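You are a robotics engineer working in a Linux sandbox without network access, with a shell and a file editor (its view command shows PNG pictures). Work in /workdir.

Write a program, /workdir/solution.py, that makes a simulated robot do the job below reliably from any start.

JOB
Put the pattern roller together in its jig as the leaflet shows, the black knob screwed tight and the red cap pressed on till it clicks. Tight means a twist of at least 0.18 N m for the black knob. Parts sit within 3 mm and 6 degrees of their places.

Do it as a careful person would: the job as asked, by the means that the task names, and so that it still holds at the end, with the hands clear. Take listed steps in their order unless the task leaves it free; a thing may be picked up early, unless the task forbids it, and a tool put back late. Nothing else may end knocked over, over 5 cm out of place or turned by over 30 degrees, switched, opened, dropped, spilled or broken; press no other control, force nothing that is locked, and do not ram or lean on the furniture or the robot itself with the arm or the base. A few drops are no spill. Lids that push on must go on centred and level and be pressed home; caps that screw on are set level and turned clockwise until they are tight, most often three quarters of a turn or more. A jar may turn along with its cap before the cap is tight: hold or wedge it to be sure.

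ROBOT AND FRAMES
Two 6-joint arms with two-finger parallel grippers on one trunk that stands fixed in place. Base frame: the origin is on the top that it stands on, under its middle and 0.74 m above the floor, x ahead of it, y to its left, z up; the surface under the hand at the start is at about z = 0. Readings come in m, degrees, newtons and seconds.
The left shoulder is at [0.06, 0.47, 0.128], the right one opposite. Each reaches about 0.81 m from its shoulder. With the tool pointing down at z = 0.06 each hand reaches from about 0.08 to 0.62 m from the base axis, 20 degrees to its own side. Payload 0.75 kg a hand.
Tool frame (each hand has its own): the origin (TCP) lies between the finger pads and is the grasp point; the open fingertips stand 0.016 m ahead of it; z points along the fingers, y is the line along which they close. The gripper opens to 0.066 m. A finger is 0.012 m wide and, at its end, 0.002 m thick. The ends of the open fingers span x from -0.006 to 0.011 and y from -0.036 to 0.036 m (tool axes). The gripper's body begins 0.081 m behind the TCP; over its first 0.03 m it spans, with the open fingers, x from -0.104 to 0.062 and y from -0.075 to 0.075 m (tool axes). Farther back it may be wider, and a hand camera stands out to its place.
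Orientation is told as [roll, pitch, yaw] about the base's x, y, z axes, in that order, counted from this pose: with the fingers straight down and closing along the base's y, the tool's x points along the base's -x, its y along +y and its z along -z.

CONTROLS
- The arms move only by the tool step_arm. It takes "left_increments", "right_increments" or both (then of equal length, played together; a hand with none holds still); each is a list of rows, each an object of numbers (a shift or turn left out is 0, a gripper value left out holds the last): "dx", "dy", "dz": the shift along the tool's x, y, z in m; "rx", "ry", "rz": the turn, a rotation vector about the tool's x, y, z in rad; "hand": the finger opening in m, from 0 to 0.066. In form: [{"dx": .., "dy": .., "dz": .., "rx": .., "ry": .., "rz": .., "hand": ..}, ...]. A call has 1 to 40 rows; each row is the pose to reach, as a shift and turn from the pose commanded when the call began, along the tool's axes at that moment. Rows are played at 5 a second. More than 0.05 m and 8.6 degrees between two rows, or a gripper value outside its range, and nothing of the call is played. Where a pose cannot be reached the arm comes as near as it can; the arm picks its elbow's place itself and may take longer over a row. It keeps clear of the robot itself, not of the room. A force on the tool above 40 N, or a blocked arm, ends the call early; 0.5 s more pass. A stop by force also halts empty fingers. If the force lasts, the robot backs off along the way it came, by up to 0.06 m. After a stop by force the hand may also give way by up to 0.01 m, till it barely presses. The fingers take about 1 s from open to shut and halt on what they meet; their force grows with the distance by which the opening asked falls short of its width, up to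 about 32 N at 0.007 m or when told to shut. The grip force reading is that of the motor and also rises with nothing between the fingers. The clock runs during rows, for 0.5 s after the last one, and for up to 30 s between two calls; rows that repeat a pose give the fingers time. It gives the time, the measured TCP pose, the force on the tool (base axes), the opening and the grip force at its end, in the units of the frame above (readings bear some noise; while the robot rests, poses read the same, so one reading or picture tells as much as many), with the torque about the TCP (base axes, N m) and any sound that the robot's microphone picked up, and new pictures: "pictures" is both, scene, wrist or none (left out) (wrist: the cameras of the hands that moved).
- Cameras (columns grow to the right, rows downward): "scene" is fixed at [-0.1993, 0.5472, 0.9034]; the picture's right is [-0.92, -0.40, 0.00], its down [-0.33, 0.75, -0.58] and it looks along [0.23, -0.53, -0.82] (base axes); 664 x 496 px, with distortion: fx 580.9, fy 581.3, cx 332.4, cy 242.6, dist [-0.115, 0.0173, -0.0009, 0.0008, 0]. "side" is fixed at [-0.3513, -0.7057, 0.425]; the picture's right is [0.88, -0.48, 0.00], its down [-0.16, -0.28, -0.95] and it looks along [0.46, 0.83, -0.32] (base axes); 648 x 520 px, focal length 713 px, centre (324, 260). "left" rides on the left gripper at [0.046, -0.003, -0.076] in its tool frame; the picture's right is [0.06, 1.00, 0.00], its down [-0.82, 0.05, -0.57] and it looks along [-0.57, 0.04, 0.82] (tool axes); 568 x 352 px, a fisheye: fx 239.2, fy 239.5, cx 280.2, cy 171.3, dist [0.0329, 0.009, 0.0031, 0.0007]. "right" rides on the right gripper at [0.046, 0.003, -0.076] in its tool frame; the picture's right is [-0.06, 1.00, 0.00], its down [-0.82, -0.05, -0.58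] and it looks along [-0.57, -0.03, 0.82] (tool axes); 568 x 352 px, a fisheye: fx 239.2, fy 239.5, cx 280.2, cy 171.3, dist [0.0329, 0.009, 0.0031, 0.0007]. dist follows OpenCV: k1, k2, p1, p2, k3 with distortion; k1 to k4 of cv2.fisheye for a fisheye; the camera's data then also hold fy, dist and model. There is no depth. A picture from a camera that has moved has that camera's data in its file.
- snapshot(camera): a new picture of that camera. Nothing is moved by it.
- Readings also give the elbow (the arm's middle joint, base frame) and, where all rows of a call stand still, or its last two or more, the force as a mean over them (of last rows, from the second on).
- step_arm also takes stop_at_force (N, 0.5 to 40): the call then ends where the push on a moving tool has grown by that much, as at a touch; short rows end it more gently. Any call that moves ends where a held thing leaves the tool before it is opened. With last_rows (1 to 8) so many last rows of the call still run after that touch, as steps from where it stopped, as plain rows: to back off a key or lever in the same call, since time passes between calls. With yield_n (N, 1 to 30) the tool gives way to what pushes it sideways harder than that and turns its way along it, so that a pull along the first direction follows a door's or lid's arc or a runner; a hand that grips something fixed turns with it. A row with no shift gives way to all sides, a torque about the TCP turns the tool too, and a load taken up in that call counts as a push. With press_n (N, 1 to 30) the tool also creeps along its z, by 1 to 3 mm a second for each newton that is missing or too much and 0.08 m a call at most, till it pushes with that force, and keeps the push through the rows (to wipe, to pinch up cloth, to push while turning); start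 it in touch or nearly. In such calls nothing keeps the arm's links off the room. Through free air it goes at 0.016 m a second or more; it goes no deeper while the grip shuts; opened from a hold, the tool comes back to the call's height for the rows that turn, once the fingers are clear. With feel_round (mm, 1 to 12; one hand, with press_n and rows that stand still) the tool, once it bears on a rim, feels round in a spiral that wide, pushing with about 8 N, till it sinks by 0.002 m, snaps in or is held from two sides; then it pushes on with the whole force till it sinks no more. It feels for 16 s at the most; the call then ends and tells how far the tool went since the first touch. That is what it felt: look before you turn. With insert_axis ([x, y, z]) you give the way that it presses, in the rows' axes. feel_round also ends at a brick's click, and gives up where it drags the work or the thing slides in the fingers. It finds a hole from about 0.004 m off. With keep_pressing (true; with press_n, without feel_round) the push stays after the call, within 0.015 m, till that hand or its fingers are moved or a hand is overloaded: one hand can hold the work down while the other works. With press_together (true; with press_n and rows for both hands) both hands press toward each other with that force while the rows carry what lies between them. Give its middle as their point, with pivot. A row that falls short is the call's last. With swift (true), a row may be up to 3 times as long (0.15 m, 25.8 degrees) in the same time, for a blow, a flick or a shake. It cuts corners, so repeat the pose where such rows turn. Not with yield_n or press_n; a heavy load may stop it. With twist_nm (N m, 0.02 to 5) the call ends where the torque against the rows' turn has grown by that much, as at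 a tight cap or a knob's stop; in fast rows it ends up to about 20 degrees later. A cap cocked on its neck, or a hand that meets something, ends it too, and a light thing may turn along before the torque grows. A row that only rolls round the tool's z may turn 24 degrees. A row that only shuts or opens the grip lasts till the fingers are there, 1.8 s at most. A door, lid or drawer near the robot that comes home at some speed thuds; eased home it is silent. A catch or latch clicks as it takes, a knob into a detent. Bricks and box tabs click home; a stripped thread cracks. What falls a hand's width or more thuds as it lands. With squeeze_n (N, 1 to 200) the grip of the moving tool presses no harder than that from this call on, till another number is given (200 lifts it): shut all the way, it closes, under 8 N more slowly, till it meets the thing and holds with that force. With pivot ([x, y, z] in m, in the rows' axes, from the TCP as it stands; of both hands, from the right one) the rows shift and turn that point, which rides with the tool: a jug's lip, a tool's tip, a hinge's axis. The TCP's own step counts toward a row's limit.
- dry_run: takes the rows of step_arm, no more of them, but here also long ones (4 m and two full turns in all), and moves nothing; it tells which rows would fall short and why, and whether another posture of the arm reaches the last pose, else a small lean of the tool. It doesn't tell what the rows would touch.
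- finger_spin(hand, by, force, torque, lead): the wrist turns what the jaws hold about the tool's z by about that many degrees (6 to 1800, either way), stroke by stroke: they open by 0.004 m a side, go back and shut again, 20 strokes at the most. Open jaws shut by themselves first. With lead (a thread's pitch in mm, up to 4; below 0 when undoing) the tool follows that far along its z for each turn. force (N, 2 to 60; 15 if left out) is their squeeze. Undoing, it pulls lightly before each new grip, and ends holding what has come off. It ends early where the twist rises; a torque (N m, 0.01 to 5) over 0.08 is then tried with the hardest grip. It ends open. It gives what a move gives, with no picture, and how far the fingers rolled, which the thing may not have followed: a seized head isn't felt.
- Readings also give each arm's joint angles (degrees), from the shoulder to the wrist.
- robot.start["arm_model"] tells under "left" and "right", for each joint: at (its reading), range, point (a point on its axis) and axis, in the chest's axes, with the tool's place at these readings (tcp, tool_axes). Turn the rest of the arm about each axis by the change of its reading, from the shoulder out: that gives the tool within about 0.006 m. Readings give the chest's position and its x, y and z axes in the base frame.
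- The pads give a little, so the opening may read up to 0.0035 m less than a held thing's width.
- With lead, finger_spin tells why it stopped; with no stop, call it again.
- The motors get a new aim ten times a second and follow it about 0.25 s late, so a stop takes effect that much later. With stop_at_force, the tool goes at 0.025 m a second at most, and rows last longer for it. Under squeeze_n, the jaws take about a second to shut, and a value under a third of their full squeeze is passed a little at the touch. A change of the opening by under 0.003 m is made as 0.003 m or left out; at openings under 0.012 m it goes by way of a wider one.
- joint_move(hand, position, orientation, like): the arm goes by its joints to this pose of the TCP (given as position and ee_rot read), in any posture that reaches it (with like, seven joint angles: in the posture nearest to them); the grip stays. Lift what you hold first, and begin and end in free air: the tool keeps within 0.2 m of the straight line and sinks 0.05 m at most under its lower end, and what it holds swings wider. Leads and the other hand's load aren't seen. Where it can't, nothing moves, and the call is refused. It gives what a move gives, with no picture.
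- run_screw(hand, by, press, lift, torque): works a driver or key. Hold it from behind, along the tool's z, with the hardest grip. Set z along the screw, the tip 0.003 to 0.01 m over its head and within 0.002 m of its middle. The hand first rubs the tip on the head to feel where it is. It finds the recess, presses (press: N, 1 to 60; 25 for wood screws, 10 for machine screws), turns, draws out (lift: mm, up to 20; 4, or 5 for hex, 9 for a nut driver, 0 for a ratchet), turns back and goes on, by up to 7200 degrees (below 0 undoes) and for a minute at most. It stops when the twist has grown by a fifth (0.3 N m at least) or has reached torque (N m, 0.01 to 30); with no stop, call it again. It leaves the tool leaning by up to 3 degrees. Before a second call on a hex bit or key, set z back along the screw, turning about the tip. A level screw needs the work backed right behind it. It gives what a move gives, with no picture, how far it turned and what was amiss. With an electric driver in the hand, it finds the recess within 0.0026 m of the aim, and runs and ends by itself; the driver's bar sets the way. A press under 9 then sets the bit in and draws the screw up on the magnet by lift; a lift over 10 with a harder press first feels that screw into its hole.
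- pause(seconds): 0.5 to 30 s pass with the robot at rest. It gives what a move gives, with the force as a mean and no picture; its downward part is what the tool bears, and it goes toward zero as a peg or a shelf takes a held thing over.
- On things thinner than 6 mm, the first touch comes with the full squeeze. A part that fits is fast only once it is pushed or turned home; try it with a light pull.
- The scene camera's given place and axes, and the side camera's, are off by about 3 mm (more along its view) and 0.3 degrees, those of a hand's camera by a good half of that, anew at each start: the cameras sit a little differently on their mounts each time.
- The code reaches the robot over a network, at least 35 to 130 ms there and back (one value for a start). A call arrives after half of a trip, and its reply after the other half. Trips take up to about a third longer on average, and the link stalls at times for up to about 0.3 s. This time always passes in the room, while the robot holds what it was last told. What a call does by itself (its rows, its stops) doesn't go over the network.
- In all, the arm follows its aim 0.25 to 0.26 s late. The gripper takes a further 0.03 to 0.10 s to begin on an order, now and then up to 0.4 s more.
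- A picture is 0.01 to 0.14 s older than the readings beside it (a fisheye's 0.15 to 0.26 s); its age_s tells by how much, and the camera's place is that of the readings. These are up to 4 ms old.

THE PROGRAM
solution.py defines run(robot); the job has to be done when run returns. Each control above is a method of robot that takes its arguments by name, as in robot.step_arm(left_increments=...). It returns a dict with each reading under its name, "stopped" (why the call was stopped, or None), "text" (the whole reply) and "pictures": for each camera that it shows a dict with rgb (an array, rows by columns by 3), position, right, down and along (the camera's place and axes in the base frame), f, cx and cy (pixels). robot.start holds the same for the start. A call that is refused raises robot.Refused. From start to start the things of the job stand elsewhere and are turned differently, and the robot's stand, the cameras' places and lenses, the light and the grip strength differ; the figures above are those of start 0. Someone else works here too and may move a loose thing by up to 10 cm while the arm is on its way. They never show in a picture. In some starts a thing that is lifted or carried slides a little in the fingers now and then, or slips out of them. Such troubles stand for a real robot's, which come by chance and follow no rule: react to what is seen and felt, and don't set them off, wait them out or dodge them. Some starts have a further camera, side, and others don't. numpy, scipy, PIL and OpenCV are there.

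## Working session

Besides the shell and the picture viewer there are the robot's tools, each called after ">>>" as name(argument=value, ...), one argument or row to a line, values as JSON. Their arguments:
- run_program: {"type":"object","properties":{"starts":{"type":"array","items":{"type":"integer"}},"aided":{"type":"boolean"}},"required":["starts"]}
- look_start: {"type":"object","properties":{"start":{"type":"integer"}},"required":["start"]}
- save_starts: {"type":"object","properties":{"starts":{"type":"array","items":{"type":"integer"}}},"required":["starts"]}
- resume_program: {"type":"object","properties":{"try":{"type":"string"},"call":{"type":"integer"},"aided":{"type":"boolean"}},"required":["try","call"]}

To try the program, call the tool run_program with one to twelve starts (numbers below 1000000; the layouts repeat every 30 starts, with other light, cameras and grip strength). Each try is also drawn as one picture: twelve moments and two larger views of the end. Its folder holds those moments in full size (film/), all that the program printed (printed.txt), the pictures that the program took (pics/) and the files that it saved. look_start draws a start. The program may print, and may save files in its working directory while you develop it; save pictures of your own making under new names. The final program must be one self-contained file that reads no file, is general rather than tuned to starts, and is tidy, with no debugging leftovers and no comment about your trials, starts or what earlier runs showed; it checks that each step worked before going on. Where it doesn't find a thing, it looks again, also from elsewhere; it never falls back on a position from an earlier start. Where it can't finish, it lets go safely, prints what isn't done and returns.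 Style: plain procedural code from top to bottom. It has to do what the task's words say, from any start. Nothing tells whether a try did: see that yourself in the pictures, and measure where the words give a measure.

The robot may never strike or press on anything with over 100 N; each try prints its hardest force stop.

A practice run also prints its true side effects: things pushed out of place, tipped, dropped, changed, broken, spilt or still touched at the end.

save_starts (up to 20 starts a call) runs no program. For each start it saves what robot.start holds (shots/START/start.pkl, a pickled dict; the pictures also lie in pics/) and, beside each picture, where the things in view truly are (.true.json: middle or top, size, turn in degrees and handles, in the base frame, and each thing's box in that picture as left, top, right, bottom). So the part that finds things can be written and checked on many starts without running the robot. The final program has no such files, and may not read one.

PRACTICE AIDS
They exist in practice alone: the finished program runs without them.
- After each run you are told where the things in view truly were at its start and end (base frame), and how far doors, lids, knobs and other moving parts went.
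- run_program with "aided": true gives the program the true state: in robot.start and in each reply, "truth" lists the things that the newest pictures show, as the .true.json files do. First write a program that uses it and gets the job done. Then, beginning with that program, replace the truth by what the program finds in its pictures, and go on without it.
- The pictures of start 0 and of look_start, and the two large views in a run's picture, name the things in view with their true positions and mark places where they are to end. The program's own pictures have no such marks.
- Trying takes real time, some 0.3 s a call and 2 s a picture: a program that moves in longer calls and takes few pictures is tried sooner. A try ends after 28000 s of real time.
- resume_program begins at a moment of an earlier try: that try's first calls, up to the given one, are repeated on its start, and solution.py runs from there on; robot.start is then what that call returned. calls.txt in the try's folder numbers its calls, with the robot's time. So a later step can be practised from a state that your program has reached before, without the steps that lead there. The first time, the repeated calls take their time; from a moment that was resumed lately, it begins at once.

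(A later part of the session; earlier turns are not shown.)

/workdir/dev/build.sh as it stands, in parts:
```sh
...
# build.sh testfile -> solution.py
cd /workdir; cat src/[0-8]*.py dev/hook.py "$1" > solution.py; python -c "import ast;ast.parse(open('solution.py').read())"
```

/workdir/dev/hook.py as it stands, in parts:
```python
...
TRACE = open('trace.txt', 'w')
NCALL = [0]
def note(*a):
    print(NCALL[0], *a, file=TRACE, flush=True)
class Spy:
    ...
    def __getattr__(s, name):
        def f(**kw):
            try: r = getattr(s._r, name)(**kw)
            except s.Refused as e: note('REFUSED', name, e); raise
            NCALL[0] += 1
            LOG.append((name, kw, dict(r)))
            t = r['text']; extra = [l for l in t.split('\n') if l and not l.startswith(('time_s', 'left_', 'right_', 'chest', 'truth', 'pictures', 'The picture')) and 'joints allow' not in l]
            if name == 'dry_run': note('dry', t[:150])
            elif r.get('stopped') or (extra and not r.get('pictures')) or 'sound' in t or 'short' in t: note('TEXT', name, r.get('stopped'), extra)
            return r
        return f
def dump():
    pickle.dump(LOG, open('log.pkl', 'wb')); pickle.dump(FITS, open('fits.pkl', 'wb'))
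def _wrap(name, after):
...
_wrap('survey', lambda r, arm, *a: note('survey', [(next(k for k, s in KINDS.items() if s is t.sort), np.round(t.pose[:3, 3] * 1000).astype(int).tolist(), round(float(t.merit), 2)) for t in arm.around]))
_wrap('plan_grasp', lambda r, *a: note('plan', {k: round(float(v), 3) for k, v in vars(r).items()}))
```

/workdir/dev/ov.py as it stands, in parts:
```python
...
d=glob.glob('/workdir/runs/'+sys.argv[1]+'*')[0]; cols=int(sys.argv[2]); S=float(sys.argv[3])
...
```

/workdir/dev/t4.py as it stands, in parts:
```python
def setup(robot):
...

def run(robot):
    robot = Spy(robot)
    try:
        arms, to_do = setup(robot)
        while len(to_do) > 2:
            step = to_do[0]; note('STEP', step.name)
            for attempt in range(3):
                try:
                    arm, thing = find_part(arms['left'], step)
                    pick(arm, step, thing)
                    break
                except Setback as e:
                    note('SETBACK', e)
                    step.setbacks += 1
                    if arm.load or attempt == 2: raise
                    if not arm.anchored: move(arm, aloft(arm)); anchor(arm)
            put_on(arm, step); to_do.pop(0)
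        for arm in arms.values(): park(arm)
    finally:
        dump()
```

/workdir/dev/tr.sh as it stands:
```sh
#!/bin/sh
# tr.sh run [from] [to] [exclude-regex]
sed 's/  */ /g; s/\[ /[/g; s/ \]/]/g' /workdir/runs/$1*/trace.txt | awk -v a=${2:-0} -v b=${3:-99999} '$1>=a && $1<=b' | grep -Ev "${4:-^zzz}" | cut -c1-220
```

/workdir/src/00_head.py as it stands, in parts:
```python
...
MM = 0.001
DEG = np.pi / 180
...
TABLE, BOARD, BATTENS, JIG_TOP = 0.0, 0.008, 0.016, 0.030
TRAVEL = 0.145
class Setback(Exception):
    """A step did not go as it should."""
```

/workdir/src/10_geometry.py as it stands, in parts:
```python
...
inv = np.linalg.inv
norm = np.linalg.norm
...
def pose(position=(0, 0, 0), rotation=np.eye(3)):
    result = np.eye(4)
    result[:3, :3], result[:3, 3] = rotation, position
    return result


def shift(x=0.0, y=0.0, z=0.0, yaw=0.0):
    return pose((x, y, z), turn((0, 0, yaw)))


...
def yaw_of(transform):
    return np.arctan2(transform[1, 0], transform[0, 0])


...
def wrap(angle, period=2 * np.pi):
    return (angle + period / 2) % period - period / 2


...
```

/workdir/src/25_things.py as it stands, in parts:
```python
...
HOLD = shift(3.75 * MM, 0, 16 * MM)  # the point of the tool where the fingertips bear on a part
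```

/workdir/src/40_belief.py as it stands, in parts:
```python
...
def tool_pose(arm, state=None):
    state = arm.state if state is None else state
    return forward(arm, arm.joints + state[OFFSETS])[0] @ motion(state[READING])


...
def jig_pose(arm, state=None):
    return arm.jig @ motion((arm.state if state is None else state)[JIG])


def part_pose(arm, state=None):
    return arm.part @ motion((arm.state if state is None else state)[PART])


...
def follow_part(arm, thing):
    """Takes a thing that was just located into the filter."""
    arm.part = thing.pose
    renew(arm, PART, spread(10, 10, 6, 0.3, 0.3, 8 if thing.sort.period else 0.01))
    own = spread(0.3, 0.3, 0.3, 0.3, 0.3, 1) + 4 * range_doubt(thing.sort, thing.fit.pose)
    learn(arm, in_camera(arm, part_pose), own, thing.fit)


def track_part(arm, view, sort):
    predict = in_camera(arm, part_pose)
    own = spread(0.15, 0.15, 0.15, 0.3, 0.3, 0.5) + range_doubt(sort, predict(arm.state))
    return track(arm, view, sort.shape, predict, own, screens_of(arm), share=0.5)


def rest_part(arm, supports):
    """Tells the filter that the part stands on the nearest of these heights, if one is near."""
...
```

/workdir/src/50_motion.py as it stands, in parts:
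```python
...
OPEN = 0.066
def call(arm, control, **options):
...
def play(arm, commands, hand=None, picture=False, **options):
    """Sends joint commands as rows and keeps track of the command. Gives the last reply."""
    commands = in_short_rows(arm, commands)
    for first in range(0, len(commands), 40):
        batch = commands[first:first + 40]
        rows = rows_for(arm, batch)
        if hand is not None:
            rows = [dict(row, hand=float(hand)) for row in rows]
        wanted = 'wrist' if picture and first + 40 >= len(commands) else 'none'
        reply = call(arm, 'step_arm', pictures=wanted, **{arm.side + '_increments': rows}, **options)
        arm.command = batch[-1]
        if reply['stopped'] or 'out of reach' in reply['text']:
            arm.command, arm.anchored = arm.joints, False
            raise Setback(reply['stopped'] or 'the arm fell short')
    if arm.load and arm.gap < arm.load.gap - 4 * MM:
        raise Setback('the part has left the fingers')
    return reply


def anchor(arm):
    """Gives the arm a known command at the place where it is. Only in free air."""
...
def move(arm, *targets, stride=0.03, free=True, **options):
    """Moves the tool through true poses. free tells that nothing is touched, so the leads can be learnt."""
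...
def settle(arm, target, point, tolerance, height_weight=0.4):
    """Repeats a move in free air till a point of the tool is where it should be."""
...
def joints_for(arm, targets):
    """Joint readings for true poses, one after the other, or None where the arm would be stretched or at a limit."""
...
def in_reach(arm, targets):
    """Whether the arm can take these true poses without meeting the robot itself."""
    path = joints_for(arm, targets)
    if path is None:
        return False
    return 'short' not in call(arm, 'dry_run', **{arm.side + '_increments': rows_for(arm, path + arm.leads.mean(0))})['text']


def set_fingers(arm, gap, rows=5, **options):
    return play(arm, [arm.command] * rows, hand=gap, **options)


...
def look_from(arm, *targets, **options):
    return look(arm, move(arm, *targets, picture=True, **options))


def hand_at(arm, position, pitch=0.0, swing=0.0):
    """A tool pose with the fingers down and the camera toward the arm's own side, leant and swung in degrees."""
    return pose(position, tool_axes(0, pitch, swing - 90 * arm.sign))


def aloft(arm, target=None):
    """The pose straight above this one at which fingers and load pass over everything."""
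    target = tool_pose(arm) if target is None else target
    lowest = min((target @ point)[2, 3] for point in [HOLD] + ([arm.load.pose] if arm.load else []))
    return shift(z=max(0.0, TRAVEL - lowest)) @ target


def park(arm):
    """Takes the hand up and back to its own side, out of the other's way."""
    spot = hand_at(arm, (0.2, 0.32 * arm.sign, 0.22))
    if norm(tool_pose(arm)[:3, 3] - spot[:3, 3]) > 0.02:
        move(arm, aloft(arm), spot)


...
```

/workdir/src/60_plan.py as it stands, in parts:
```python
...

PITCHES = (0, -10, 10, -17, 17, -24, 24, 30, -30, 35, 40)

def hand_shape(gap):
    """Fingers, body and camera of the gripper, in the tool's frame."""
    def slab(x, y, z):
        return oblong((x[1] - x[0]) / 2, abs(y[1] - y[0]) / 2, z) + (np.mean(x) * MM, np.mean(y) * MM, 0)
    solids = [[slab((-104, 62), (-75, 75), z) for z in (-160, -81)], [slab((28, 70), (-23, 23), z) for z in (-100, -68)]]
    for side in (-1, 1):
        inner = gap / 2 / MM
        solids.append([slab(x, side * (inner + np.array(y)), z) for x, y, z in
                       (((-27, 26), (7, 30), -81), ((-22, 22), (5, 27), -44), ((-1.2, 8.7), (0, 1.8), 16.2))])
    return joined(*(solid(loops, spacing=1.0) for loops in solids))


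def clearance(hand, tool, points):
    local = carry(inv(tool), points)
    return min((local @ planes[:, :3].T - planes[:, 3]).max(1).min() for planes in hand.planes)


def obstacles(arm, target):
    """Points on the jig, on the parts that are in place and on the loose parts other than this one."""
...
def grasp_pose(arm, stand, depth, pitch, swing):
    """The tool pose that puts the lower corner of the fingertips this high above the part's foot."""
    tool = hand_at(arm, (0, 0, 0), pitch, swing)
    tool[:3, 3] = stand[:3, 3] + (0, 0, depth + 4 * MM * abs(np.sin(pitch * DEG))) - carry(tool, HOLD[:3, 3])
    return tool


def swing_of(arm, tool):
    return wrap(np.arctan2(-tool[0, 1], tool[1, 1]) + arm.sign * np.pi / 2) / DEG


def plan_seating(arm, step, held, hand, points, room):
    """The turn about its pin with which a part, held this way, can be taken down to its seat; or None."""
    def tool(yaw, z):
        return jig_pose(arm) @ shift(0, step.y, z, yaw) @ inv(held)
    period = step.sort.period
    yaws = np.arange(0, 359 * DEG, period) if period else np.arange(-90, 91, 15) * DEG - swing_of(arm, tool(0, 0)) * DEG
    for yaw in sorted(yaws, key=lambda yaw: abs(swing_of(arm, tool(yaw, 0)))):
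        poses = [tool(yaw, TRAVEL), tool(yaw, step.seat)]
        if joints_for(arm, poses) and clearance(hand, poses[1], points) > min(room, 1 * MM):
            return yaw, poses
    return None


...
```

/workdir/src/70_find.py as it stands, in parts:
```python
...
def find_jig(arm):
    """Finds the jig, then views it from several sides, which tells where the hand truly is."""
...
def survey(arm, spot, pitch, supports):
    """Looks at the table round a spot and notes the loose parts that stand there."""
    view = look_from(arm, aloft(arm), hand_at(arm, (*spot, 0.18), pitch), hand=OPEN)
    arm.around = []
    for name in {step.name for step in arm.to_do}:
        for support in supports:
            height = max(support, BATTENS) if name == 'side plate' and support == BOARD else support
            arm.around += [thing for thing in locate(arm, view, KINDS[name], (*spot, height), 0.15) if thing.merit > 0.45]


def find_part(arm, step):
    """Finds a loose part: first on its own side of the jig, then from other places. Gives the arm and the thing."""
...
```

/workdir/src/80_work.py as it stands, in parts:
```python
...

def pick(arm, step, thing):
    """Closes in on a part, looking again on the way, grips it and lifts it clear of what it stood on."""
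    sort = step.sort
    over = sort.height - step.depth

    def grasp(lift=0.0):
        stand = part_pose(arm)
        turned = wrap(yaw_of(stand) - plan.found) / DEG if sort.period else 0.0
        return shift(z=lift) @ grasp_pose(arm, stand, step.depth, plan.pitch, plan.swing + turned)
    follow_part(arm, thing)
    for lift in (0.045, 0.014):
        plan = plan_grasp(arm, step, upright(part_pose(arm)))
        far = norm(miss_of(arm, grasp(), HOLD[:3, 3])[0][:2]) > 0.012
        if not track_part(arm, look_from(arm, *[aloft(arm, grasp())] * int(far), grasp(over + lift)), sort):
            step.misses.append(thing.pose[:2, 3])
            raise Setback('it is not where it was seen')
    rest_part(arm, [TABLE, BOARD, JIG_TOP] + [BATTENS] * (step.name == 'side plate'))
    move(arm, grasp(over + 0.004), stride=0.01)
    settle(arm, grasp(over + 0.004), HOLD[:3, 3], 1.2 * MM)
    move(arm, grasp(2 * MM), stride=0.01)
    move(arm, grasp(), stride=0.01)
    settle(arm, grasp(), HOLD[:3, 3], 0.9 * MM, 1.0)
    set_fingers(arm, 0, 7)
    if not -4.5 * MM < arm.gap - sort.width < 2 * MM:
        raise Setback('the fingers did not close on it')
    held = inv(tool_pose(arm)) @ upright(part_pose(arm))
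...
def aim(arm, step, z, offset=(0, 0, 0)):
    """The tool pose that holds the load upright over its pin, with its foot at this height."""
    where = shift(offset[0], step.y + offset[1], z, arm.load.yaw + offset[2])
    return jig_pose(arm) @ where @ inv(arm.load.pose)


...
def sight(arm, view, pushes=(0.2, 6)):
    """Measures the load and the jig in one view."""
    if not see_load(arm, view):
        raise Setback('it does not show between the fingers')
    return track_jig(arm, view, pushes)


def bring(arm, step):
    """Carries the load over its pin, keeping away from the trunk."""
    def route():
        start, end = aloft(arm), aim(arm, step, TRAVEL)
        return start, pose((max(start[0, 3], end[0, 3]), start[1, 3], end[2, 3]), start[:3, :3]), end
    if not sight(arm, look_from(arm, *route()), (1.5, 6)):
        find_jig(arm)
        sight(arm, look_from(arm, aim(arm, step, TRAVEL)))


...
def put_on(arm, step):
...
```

```bash
cd /workdir
cat > dev/sub.py <<'E'
def sub(f,a,b):
    f='/workdir/'+f; s=open(f).read(); assert s.count(a)==1,(f,a,s.count(a)); open(f,'w').write(s.replace(a,b))
def between(f,a,b,new):
    f='/workdir/'+f; s=open(f).read(); i=s.index(a); j=s.index(b,i) if b else len(s); open(f,'w').write(s[:i]+new+s[j:])
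E
python - <<'E'
exec(open('dev/sub.py').read())
f='src/60_plan.py'
sub(f,"PITCHES = (0, -10, 10, -17, 17, -24, 24, 30, -30, 35, 40)","PITCHES = (0, -10, 10, -17, 17, -24, 24, -32)")
sub(f,'''    solids = [[slab((-104, 62), (-75, 75), z) for z in (-160, -81)], [slab((28, 70), (-23, 23), z) for z in (-100, -68)]]
''','''    solids = [[slab((-40, 62), (-75, 75), z) for z in (-160, -81)], [slab((28, 70), (-23, 23), z) for z in (-100, -68)],
              [slab((x, 0), (-28, 28), z) for x, z in ((-105, -160), (-105, -93), (-60, -81))]]
''')
between(f,'def plan_seating',None,'''def facing_base(arm, stand):
    """A part's distance from the arm's own base, the way from it to that base, and the swing that suits it."""
    inward = arm.points[0, :2] - stand[:2, 3]
    swing = wrap(np.arctan2(inward[1], inward[0]) - arm.sign * np.pi / 2) / DEG
    return norm(inward), inward / norm(inward), 0.6 * swing + 4 * arm.sign


def route_between(start, end):
    """Poses for carrying something from over one place to over another, wide of the trunk."""
    corner = pose((max(start[0, 3], end[0, 3]), start[1, 3] if start[0, 3] < end[0, 3] else end[1, 3], start[2, 3]), start[:3, :3])
    return [start, corner, end] if min(start[0, 3], end[0, 3]) < 0.09 else [start, end]


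def plan_seating(arm, step, held, hand, points, room):
    """The turn about its pin with which a part, held this way, can be taken down to its seat; or None."""
    def tool(yaw, z):
        return jig_pose(arm) @ shift(0, step.y, z, yaw) @ inv(held)
    period = step.sort.period
    yaws = np.arange(0, 359 * DEG, period) if period else (np.arange(-60, 61, 15) - swing_of(arm, tool(0, 0))) * DEG
    for yaw in sorted(yaws, key=lambda yaw: abs(swing_of(arm, tool(yaw, 0)) - arm.sign))[:9 if not period else 2]:
        poses = [tool(yaw, TRAVEL), tool(yaw, step.seat)]
        if joints_for(arm, poses) and clearance(hand, poses[1], points) > min(room, 2 * MM):
            return yaw, poses
    return None


def plan_grasp(arm, step, stand):
    """Pitch, swing, opening and turn for taking a part from where it stands to its seat, the plainest way first."""
    sort, points = step.sort, obstacles(arm, stand)
    distance, inward, inward_swing = facing_base(arm, stand)
    near = np.clip((0.16 - distance) / 0.035, 0, 1)
    square = wrap(yaw_of(stand), sort.flats or sort.period) / DEG if sort.period else inward_swing * (near > 0)
    swings = square + np.arange(-180, 181, sort.flats / DEG or 15)
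    ways = [(pitch, swing) for pitch in PITCHES for swing in swings[np.abs(swings) < 110]]
    ways.sort(key=lambda way: abs(way[0] - 24 * near) + 0.1 * abs(way[1]) + 0.3 * abs(way[1] - square)
              + near * abs(way[1] - inward_swing))
    margin, trials = inward * (4 + step.setbacks) * MM, 0
    for spare, room in ((12 * MM, 3 * MM), (7 * MM, 0.5 * MM), (5 * MM, -2 * MM)):
        gap = min(OPEN, sort.width + spare)
        hand = hand_shape(gap)
        for pitch, swing in ways:
            grasp = grasp_pose(arm, stand, step.depth, pitch, swing)
            if trials > 5 or clearance(hand, grasp, points) < room or not joints_for(arm, [aloft(arm, grasp), grasp]):
                continue
            seating = plan_seating(arm, step, inv(grasp) @ stand, hand, points, room)
            if seating:
                trials += 1
                descent = [shift(*margin, z) @ grasp for z in np.linspace(0.08, -0.002, 9 if near else 2)]
                transit = route_between(aloft(arm, grasp), seating[1][0]) + seating[1][1:]
                if in_reach(arm, [aloft(arm), aloft(arm, grasp)] + descent + transit):
                    return SimpleNamespace(pitch=pitch, swing=swing, gap=gap, yaw=seating[0], stand=stand)
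    return None


''')
f='src/50_motion.py'
sub(f,'''            arm.command, arm.anchored = arm.joints, False
''','''            arm.command = arm.joints + arm.leads.mean(0) * ('now the measured' not in reply['text'])
            arm.anchored = False
''')
sub(f,'''def park(arm):''','''def rise(arm):
    """Takes the hand straight up into free air, where a lost command is set anew."""
    if aloft(arm)[2, 3] - tool_pose(arm)[2, 3] > 0.01:
        move(arm, aloft(arm), stride=0.015)
    if not arm.anchored:
        anchor(arm)


def park(arm):''')
sub(f,'''        move(arm, aloft(arm), spot)''','''        rise(arm)
        move(arm, spot)''')
f='src/80_work.py'
between(f,'def pick(','    move(arm, grasp(over + 0.004), stride=0.01)','''def view_part(arm, step, route, gap):
    """Moves on toward the part and looks at it again."""
    if not track_part(arm, look_from(arm, *route, hand=gap), step.sort):
        step.misses.append(part_pose(arm)[:2, 3])
        raise Setback('it is not where it was seen')


def draw_out(arm, step):
    """Reaches in low for a part that stands too near the arm's own base, and draws it out into the open."""
    def short_of(distance, lift):
        stand = part_pose(arm)
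        _, inward, swing = facing_base(arm, stand)
        return shift(*-distance * inward, lift) @ grasp_pose(arm, stand, 1.3 * MM, 40, swing)

    gap, before = min(OPEN, step.sort.width + 16 * MM), step.sort.width / 2 + 12 * MM
    view_part(arm, step, [aloft(arm), aloft(arm, short_of(before, 0)), short_of(before, 0.05)], gap)
    view_part(arm, step, [short_of(before, 0.012)], gap)
    rest_part(arm, [TABLE, BOARD])
    move(arm, short_of(before - 3 * MM, 2 * MM), stride=0.005)
    move(arm, short_of(before - 6 * MM, 0), stride=0.005)
    settle(arm, short_of(before - 6 * MM, 0), HOLD[:3, 3], 1 * MM, 1.0)
    try:
        move(arm, short_of(0, 0), stride=0.002, free=False)
    except Setback:
        pass  # the arm has come as near to its base as it may, and the fingers may well reach
    set_fingers(arm, 0, 6)
    if arm.gap > step.sort.width / 2:
        move(arm, short_of(0.055, 1 * MM), stride=0.008, free=False)
    set_fingers(arm, gap, 4)
    move(arm, shift(*-0.012 * facing_base(arm, part_pose(arm))[1], 0.012) @ tool_pose(arm), free=False)
    rise(arm)


def pick(arm, step, plan):
    """Closes in on a part, looking again on the way, grips it and lifts it clear of what it stood on."""
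    sort = step.sort
    over = sort.height - step.depth

    def grasp(lift=0.0):
        stand = part_pose(arm)
        turned = wrap(yaw_of(stand) - yaw_of(plan.stand)) / DEG if sort.period else 0.0
        return shift(z=lift) @ grasp_pose(arm, stand, step.depth, plan.pitch, plan.swing + turned)

    view_part(arm, step, route_between(aloft(arm), aloft(arm, grasp())) + [grasp(over + 0.045)], plan.gap)
    view_part(arm, step, [grasp(over + 0.014)], plan.gap)
    rest_part(arm, [TABLE, BOARD, JIG_TOP] + [BATTENS] * (step.name == 'side plate'))
''')
between(f,'    def route():',"        find_jig(arm)","    if not sight(arm, look_from(arm, *route_between(aloft(arm), aim(arm, step, TRAVEL))), (1.5, 6)):\n")
f='src/70_find.py'
sub(f,"look_from(arm, aloft(arm), hand_at(arm, (*spot, 0.18), pitch), hand=OPEN)","look_from(arm, *route_between(aloft(arm), hand_at(arm, (*spot, 0.18), pitch)), hand=OPEN)")
f='dev/hook.py'
sub(f,"{k: round(float(v), 3) for k, v in vars(r).items()}","r and {k: round(float(v), 3) for k, v in vars(r).items() if k != 'stand'}")
sub(f,"            try: r = getattr","            t0 = time.time()\n            try: r = getattr")
sub(f,"            NCALL[0] += 1\n","            NCALL[0] += 1; key = name + ('P' if r.get('pictures') else ''); w = WALL.setdefault(key, [0, 0]); w[0] += 1; w[1] += time.time() - t0; NOW[0] = r.get('time_s', NOW[0])\n")
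sub(f,"NCALL = [0]\n","NCALL = [0]; WALL = {}; NOW = [0]; T0 = time.time()\n")
sub(f,"def dump():\n","""def checkpoint(arms, to_do):
    keep = {s: {k: copy.deepcopy(v) for k, v in vars(a).items() if k not in ('robot', 'other', 'arms', 'to_do', 'around')} for s, a in arms.items()}
    pickle.dump((keep, len(to_do), NCALL[0]), open('state_%d.pkl' % NCALL[0], 'wb')); note('CHECKPOINT t=%s wall=%.0f' % (NOW[0], time.time() - T0))
def dump():
    note('WALL', round(time.time() - T0), {k: (v[0], round(v[1])) for k, v in WALL.items()})
""")
between('dev/t4.py','def run(robot)',None,'''def run(robot):
    robot = Spy(robot)
    try:
        arms, to_do = setup(robot)
        while len(to_do) > 2:
            step = to_do[0]; note('STEP', step.name)
            for attempt in range(4):
                arm = arms[step.side]
                try:
                    arm, thing = find_part(arms['left'], step)
                    follow_part(arm, thing)
                    plan = facing_base(arm, thing.pose)[0] > 0.12 and plan_grasp(arm, step, thing.pose)
                    if not plan:
                        draw_out(arm, step); continue
                    pick(arm, step, plan)
                    break
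                except Setback as e:
                    note('SETBACK', e)
                    step.setbacks += 1
                    if arm.load or attempt == 3: raise
                    rise(arm)
            put_on(arm, step); to_do.pop(0); checkpoint(arms, to_do)
        for arm in arms.values(): park(arm)
        checkpoint(arms, to_do)
    finally:
        dump()
''')
sub('src/60_plan.py',"yaw=seating[0], stand=stand)","yaw=seating[0], stand=stand)")
sub('dev/hook.py',"r and {k:","r and {k:")
E
dev/build.sh dev/t4.py
```

```text
(no output)
```

>>> run_program(
  starts=[0,49],
)

```text
start 0: the program crashed; ended at 483 s after 219 calls; force stops 0; side effects: none; picture: runs/015_start0/film.png
truly, at the start (base frame, m): blue wave ring middle [0.139, 0.207, 0.015], turned -95.0 degrees; orange diamond ring middle [0.051, 0.3, 0.015], turned -83.0 degrees; teal bubble ring middle [0.146, 0.292, 0.015], turned -71.0 degrees; red zigzag ring middle [0.044, 0.215, 0.015], turned -59.0 degrees; brass collar middle [0.079, 0.359, 0.012], turned 85.0 degrees; brass collar middle [0.129, 0.355, 0.012], turned 85.0 degrees; square core middle [0.145, -0.128, 0.036], turned -92.0 degrees; ink roller middle [0.143, -0.193, 0.044], turned -92.0 degrees; wooden grip middle [0.141, -0.258, 0.044], turned -92.0 degrees; side plate middle [0.019, -0.189, 0.019], turned -92.0 degrees; black knob middle [0.082, -0.231, 0.017], turned 88.0 degrees; red axle cap middle [0.084, -0.151, 0.016], turned 88.0 degrees; pattern roller leaflet middle [0.406, 0.001, 0.133], turned -92.0 degrees; roller frame middle [0.125, 0.03, 0.072], turned -90.0 degrees; roller jig middle [0.125, 0.03, 0.015], turned -90.0 degrees; teal t-shirt middle [0.509, 0.553, 0.03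], its own corners (two of the hem, then the upper outer ends) [[0.543, 0.542, 0.002], [0.534, 0.484, 0.002], [0.553, 0.521, 0.023], [0.474, 0.553, 0.002]], the middle of its top edge [0.476, 0.49, 0.003], 21% lying open
truly, at the end (base frame, m): blue wave ring middle [0.125, 0.086, 0.045], turned -90.0 degrees; orange diamond ring middle [0.125, 0.087, 0.059], turned -90.0 degrees; teal bubble ring middle [0.126, 0.087, 0.073], turned -90.0 degrees; red zigzag ring middle [0.125, 0.087, 0.087], turned -90.0 degrees; brass collar middle [0.088, 0.309, 0.012], turned 100.0 degrees; square core middle [0.125, 0.087, 0.066], turned -90.0 degrees; ink roller middle [0.143, -0.194, 0.044], turned -92.0 degrees; wooden grip middle [0.141, -0.259, 0.044], turned -92.0 degrees; side plate middle [0.019, -0.19, 0.019], turned -92.0 degrees; black knob middle [0.082, -0.232, 0.017], turned 88.0 degrees; red axle cap middle [0.085, -0.152, 0.016], turned 88.0 degrees; roller frame middle [0.125, 0.03, 0.072], turned -90.0 degrees; roller jig middle [0.125, 0.03, 0.015], turned -90.0 degrees; roller parts board middle [0.081, -0.192, 0.011], turned -92.0 degrees; large blue pan middle [0.197, -0.432, 0.008], turned -88.0 degrees; large pink pan middle [0.27, -0.432, 0.008], turned -84.0 degrees
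Traceback (most recent call last):
  File "solution.py", line 1227, in run
    draw_out(arm, step); continue
    ~~~~~~~~^^^^^^^^^^^
  File "solution.py", line 1026, in draw_out
    view_part(arm, step, [aloft(arm), aloft(arm, short_of(before, 0)), short_of(before, 0.05)], gap)
    ~~~~~~~~~^^^^^^^^^^^^^^^^^^^^^^^^^^^^^^^^^^^^^^^^^^^^^^^^^^^^^^^^^^^^^^^^^^^^^^^^^^^^^^^^^^^^^^^
  File "solution.py", line 1013, in view_part
    if not track_part(arm, look_from(arm, *route, hand=gap), step.sort):
                           ~~~~~~~~~^^^^^^^^^^^^^^^^^^^^^^^
  File "solution.py", line 818, in look_from
    return look(arm, move(arm, *targets, picture=True, **options))
                     ~~~~^^^^^^^^^^^^^^^^^^^^^^^^^^^^^^^^^^^^^^^^
  File "solution.py", line 1185, in new
    r = old(*a, **kw); after(r, *a, **kw); return r
  File "solution.py", line 756, in move
    reply = play(arm, commands + [command] * (1 + bool(options.get('picture'))), **options)
  File "solution.py", line 715, in play
    raise Setback(reply['stopped'] or 'the arm fell short')
<run_path>.Setback: the arm fell short

start 49: the program crashed; ended at 216 s after 107 calls; force stops 0; side effects: roller blue is still touched; picture: runs/015_start49/film.png
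truly, at the start (base frame, m): blue wave ring middle [0.156, 0.208, 0.015], turned -98.0 degrees; orange diamond ring middle [0.073, 0.305, 0.015], turned -86.0 degrees; teal bubble ring middle [0.167, 0.292, 0.015], turned -74.0 degrees; red zigzag ring middle [0.062, 0.221, 0.015], turned -62.0 degrees; brass collar middle [0.104, 0.362, 0.012], turned 82.0 degrees; brass collar middle [0.154, 0.356, 0.012], turned 82.0 degrees; square core middle [0.137, -0.165, 0.036], turned -109.0 degrees; ink roller middle [0.115, -0.226, 0.044], turned -109.0 degrees; wooden grip middle [0.094, -0.288, 0.044], turned -109.0 degrees; side plate middle [-0.002, -0.186, 0.019], turned -109.0 degrees; black knob middle [0.045, -0.244, 0.017], turned 71.0 degrees; red axle cap middle [0.072, -0.169, 0.016], turned 71.0 degrees; pattern roller leaflet middle [0.404, 0.009, 0.133], turned -72.0 degrees; ring board middle [0.115, 0.277, 0.004], turned -98.0 degrees; roller frame middle [0.125, 0.03, 0.072], turned -90.0 degrees; roller jig middle [0.125, 0.03, 0.015], turned -90.0 degrees
truly, at the end (base frame, m): blue wave ring middle [0.125, 0.088, 0.045], turned -90.0 degrees; orange diamond ring middle [0.073, 0.305, 0.015], turned -86.0 degrees; teal bubble ring middle [0.167, 0.292, 0.015], turned -74.0 degrees; red zigzag ring middle [0.062, 0.221, 0.015], turned -62.0 degrees; brass collar middle [0.104, 0.362, 0.012], turned 82.0 degrees; brass collar middle [0.125, 0.088, 0.035], turned 52.0 degrees; square core middle [0.125, 0.088, 0.067], turned -90.0 degrees; ink roller middle [0.115, -0.227, 0.044], turned -109.0 degrees; wooden grip middle [0.093, -0.288, 0.044], turned -109.0 degrees; side plate middle [-0.002, -0.186, 0.019], turned -109.0 degrees; black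 knob middle [0.045, -0.245, 0.017], turned 71.0 degrees; red axle cap middle [0.072, -0.169, 0.016], turned 71.0 degrees; roller frame middle [0.125, 0.031, 0.072], turned -90.0 degrees; roller jig middle [0.125, 0.03, 0.015], turned -90.0 degrees; ring board middle [0.115, 0.277, 0.004], turned -98.0 degrees; large blue pan middle [0.197, -0.432, 0.008], turned -88.0 degrees
Traceback (most recent call last):
  File "solution.py", line 1235, in run
    put_on(arm, step); to_do.pop(0); checkpoint(arms, to_do)
    ~~~~~~^^^^^^^^^^^
  File "solution.py", line 1147, in put_on
    raise Setback('it sticks above its seat')
<run_path>.Setback: it sticks above its seat
```

```bash
cd /workdir; for r in 015_start0 015_start49; do dev/tr.sh $r 0 9999 ' mv | jig True| load True| part True|survey|in reach' | cut -c1-200; done
```

```text
2 STEP collar
9 plan {'pitch': 10.0, 'swing': 22.597, 'gap': 0.036, 'yaw': -0.139}
39 PLACED collar None
39 CHECKPOINT t=80.9 wall=125
39 STEP core
46 plan {'pitch': -17.0, 'swing': -1.823, 'gap': 0.03, 'yaw': 0.0}
79 PLACED core [0.6 57.4 39.7 0.1 -0.3 -0.]
79 CHECKPOINT t=157.9 wall=258
79 STEP blue ring
82 plan {'pitch': 0.0, 'swing': -3.093, 'gap': 0.063, 'yaw': 0.0}
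108 PLACED blue ring [0.4 56.4 38.2 -0.2 -0.1 0.]
108 CHECKPOINT t=212.4 wall=350
108 STEP orange ring
110 plan {'pitch': 0.0, 'swing': 7.75, 'gap': 0.063, 'yaw': 0.0}
137 PLACED orange ring [0.1 57.2 53.4 0.2 0.3 -0.]
137 CHECKPOINT t=264.1 wall=435
137 STEP teal ring
139 plan {'pitch': 0.0, 'swing': 18.743, 'gap': 0.063, 'yaw': 0.0}
162 PLACED teal ring [0.6 56.5 67.3 0.5 0.2 0.]
162 CHECKPOINT t=309.4 wall=514
162 STEP red ring
164 plan {'pitch': 0.0, 'swing': 29.804, 'gap': 0.063, 'yaw': 0.0}
187 PLACED red ring [-0.2 57.1 80.9 -0. 0.2 -2.3]
187 CHECKPOINT t=354.6 wall=588
187 STEP collar
204 plan {'pitch': 0.0, 'swing': 0.0, 'gap': 0.036, 'yaw': -0.003}
205 part False 0.26/29 [82.8 307.5 27.5 0. -0. -0.]
205 SETBACK it is not where it was seen
211 plan {'pitch': 0.0, 'swing': 0.0, 'gap': 0.036, 'yaw': -0.003}
212 part False 0.22/24 [82.3 307.3 27.9 0. -0. -0.]
212 SETBACK it is not where it was seen
218 plan None
219 TEXT step_arm None ['left hand out of reach, approached as far as the arm can: row 8 (row 8: joint 5 at its end (1 is at the shoulder); short by 0.011 m and 5.0 degrees)']
219 SETBACK the arm fell short
219 WALL 825 {'joint_move': (2, 2), 'step_arm': (140, 328), 'step_armP': (69, 387), 'dry_run': (8, 29)}
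2 STEP collar
9 plan {'pitch': 0.0, 'swing': 31.538, 'gap': 0.036, 'yaw': -0.597}
42 PLACED collar None
42 CHECKPOINT t=89.1 wall=149
42 STEP core
49 plan {'pitch': -17.0, 'swing': -20.012, 'gap': 0.03, 'yaw': 1.571}
80 PLACED core [-0.3 57.4 39.6 -0.2 -0. 0.1]
80 CHECKPOINT t=166.7 wall=283
80 STEP blue ring
83 plan {'pitch': 0.0, 'swing': -3.221, 'gap': 0.063, 'yaw': 0.0}
107 WALL 372 {'joint_move': (2, 2), 'step_arm': (74, 195), 'step_armP': (28, 147), 'dry_run': (3, 11)}
```

```bash
cd /workdir; dev/tr.sh 015_start0 187 213 'CHECK' | cut -c1-180; dev/tr.sh 015_start49 86 107 | cut -c1-150; python dev/ov.py 015_start0 4 1.8 39 189 190 200 202 203 205 187
```

```text
187 mv l F [124.9 85.5 173.] miss [-0.1 0.7 -0.5] 0.1 F [0.8, 0.2, -3.5] 
187 jig True 0.93/278 [125. 31.5 -0.3 0. 0. -0.2]
187 PLACED red ring [-0.2 57.1 80.9 -0. 0.2 -2.3]
187 STEP collar
188 mv l F [110. 260. 180.] miss [0.3 -0.5 3.] 0.8 F [0.8, -4.3, 1.3] 
188 survey [('collar', [80, 362, 5], 0.92)]
189 mv l F [87.3 325.7 69.] miss [-0. -1.5 0.6] 0.3 F [0.2, -1.0, 2.0] 
189 part True 0.95/104 [79.1 362.3 3.4 0. -0. 0.]
190 mv l F [85.6 325.8 29.1] miss [0.4 1.5 0.2] 0.1 F [1.3, -0.6, 2.8] 
190 part True 0.96/106 [79.1 361.3 5.9 0.1 -0. 0.]
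191 mv l F [85. 327.3 23.6] miss [0.5 -0.2 -0.5] 0.1 F [1.3, 0.3, 1.5] 
192 mv l F [84.5 330.3 21.6] miss [0.3 -1.1 0.5] 0.4 F [1.9, -5.5, 0.9] 
193 mv l F [84.5 330.3 21.6] miss [0.3 -0.9 0.4] 0.4 F [2.3, -4.4, 5.8] 
194 mv l c [81.4 347.9 21.6] miss [-0.5 -0.8 0.7] 0.2 F [2.2, -4.5, 1.4] 
196 mv l c [90.9 293.8 22.6] miss [-0.1 -2. -0.6] 0.1 F [-1.5, 3.5, 1.5] 
198 mv l c [92.7 279.7 34.3] miss [0.6 -1.2 -0.3] 0.2 F [-0.3, 0.0, -3.4] 
199 mv l F [93.3 278.6 154.9] miss [0.4 -1.3 -1.2] 0.1 F [2.2, 0.6, -2.8] 
200 mv l F [110. 260. 180.] miss [-0.6 1.3 -0.3] 0.5 F [-0.7, -3.6, 1.3] 
200 survey []
201 mv l F [120. 200. 180.] miss [1.1 0.1 -1.2] 0.4 F [-1.6, 3.4, -1.9] 
201 survey [('side plate', [84, 165, 15], 0.49), ('side plate', [102, 163, 15], 0.47), ('side plate', [82, 168, 31], 0.46)]
202 mv l F [200. 270. 180.] miss [-0.9 1.4 1.6] 0.3 F [1.9, -4.4, 0.7] 
202 survey []
203 mv l F [30. 240. 180.] miss [-1.5 -1.1 -1.] 0.2 F [2.2, 4.4, -2.1] 
203 survey [('collar', [88, 311, 10], 0.9), ('collar', [83, 307, 27], 0.79), ('ink roller', [123, 96, 30], 0.57), ('side plate', [-21, 276, 15], 0.46), ('side plate', [-19, 272, 29
204 dry every row is in reach
204 plan {'pitch': 0.0, 'swing': 0.0, 'gap': 0.036, 'yaw': -0.003}
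205 mv l F [82.8 303.7 96.5] miss [0. 0.3 1.1] 0.1 F [-1.4, -0.9, 2.5] 
205 part False 0.26/29 [82.8 307.5 27.5 0. -0. -0.]
205 SETBACK it is not where it was seen
206 mv l F [82.8 304. 161.] miss [0.5 0.2 0.9] 0.4 F [-0.9, 0.2, -3.4] 
207 mv l F [110. 260. 180.] miss [0.3 -0.5 -2.] 0.2 F [0.5, 2.5, -1.3] 
207 survey [('ink roller', [94, 304, 11], 0.49)]
208 mv l F [120. 200. 180.] miss [0.4 -0. -0.4] 0.2 F [-0.8, 2.7, -0.9] 
208 survey [('ink roller', [125, 95, 32], 0.46)]
209 mv l F [200. 270. 180.] miss [-0.2 0.8 -1.6] 0.4 F [1.8, -3.9, 1.2] 
209 survey []
210 mv l F [30. 240. 180.] miss [-0. 0.9 1.1] 0.4 F [1.4, 3.7, -2.6] 
210 survey [('collar', [88, 311, 10], 0.94), ('collar', [82, 307, 28], 0.77), ('ink roller', [122, 95, 30], 0.59), ('side plate', [-21, 278, 15], 0.46), ('side plate', [-20, 272, 3
211 dry every row is in reach
211 plan {'pitch': 0.0, 'swing': 0.0, 'gap': 0.036, 'yaw': -0.003}
212 mv l F [82.3 303.6 96.9] miss [0.5 0.5 2.5] 0.4 F [0.0, -1.1, 2.7] 
212 part False 0.22/24 [82.3 307.3 27.9 0. -0. -0.]
212 SETBACK it is not where it was seen
213 mv l F [82.7 304.1 161.] miss [0.1 -0.2 0.1] 0.5 F [1.0, 0.1, -2.1] 
86 mv l F [178.1 204.1 42.2] miss [0.7 -0.2 0.4] 0.2 F [0.4, 0.2, 1.7] 
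87 mv l F [178.1 204.1 30.7] miss [-0.8 -0.2 -0.5] 0.2 F [0.8, -1.1, 1.9] 
88 mv l F [178.1 204.1 28.7] miss [0.9 0.2 -0.2] 0.2 F [-0.4, 0.0, 2.4] 
89 mv l F [178.1 204.1 28.7] miss [-0.9 -0. 0.1] 0.5 F [-2.3, 2.8, -0.1] 
90 mv l F [178.1 204.1 28.7] miss [0.5 -0.8 -0.] 0.6 F [-1.8, 2.6, 2.0] 
92 mv l F [178.8 202.8 63.7] miss [0.1 0.3 -2.7] 0.7 F [0.3, 0.6, -4.0] 
92 load True ['0.90/101', '0.90/101'] [0.3 -0. 4.1] up [-1. 0.3] yaw 89.4 gap 0.0501
93 mv l F [152.2 86. 162.7] miss [1.5 0.7 -1.5] 0.3 F [-0.8, 5.0, -1.4] foot [1.6 57.7 143.5 0.2 -0.1 0.1]
93 load True ['0.92/103', '0.93/104'] [0.3 -0.1 4.2] up [-1. 0.4] yaw 89.2 gap 0.0501
93 jig True 0.92/170 [154.5 30.9 -2.5 -0.2 0. 2.4]
94 mv l F [152.3 84.5 121.6] miss [-0.6 0.1 0.5] 0.4 F [0.2, -0.4, 1.5] foot [-0.7 57.2 104.5 0.2 0.2 0.3]
94 load True ['0.86/94', '0.86/94'] [0.3 -0.1 4.2] up [-1. 0.5] yaw 89.3 gap 0.0501
94 jig True 0.83/192 [154.7 30. -2.6 -0.2 0. 2.5]
95 mv l F [152.4 83.7 115.] miss [-0.8 0.5 0.5] 0.2 F [-0.2, -1.0, 1.9] foot [-0.7 57.4 98. -0.2 -0. 0.1]
96 mv l F [152.4 83.7 115.] miss [0.3 0.8 0.7] 0.2 F [-1.4, 5.5, -1.3] foot [0.3 57.8 98.2 0.1 -0. 0.2]
97 mv l F [152.4 83.7 115.] miss [0.2 -0.4 -0.] 0.1 F [-0.1, 3.6, 0.0] foot [0.2 56.6 97.5 -0.1 -0. 0.1]
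98 mv l c [152.4 83.7 112.] miss [-0. -0.3 0.6] 0.1 F [0.3, -0.3, 2.4] foot [-0.1 56.6 95.1 -0.1 0. 0.1]
99 mv l c [152.4 83.7 109.] miss [-0.4 -0.4 0.9] 0.3 F [0.2, -1.9, 2.1] foot [-0.4 56.5 92.4 -0.3 0. 0.]
100 mv l c [152.4 83.6 106.] miss [-0.5 -0.4 0.1] 0.3 F [-0.4, -2.0, 1.5] foot [-0.5 56.5 88.5 -0.3 0. 0.1]
101 mv l c [152.4 83.6 98.1] miss [0.2 -0.6 1.] 0.5 F [-0.7, -1.9, 3.1] foot [0.2 56.3 81.5 -0.4 -0.1 -0.2]
102 mv l c [152.4 83.6 90.1] miss [0.4 -0.6 -0.2] 0.1 F [0.3, -0.5, 1.1] foot [0.4 56.4 72.3 -0. 0.1 -0.]
103 mv l c [152.3 83.6 82.1] miss [0.2 -0.7 0.1] 0.2 F [-0.1, -1.6, 1.9] foot [0.1 56.4 64.6 0.1 0.2 0.2]
104 mv l c [152.3 83.5 74.1] miss [0.2 -0.5 0.5] 0.3 F [0.7, -0.4, 2.0] foot [0.1 56.5 57.1 0.1 0.2 0.2]
105 mv l c [152.3 83.5 66.1] miss [-0.4 -0.6 0.4] 0.0 F [1.2, -1.1, 2.2] foot [-0.4 56.4 48.9 -0. -0. -0.]
106 mv l c [152.3 83.5 58.1] miss [0.5 -0.5 1.3] 0.1 F [-0.5, -1.7, 2.3] foot [0.4 56.4 41.8 -0.1 0. 0.1]
107 mv l c [152.3 83.4 53.8] miss [0.6 -1. 5.1] 0.3 F [-0.1, 1.2, 12.3] foot [0.5 55.8 41.3 -0.3 0. -0.]
107 WALL 372 {'joint_move': (2, 2), 'step_arm': (74, 195), 'step_armP': (28, 147), 'dry_run': (3, 11)}
```

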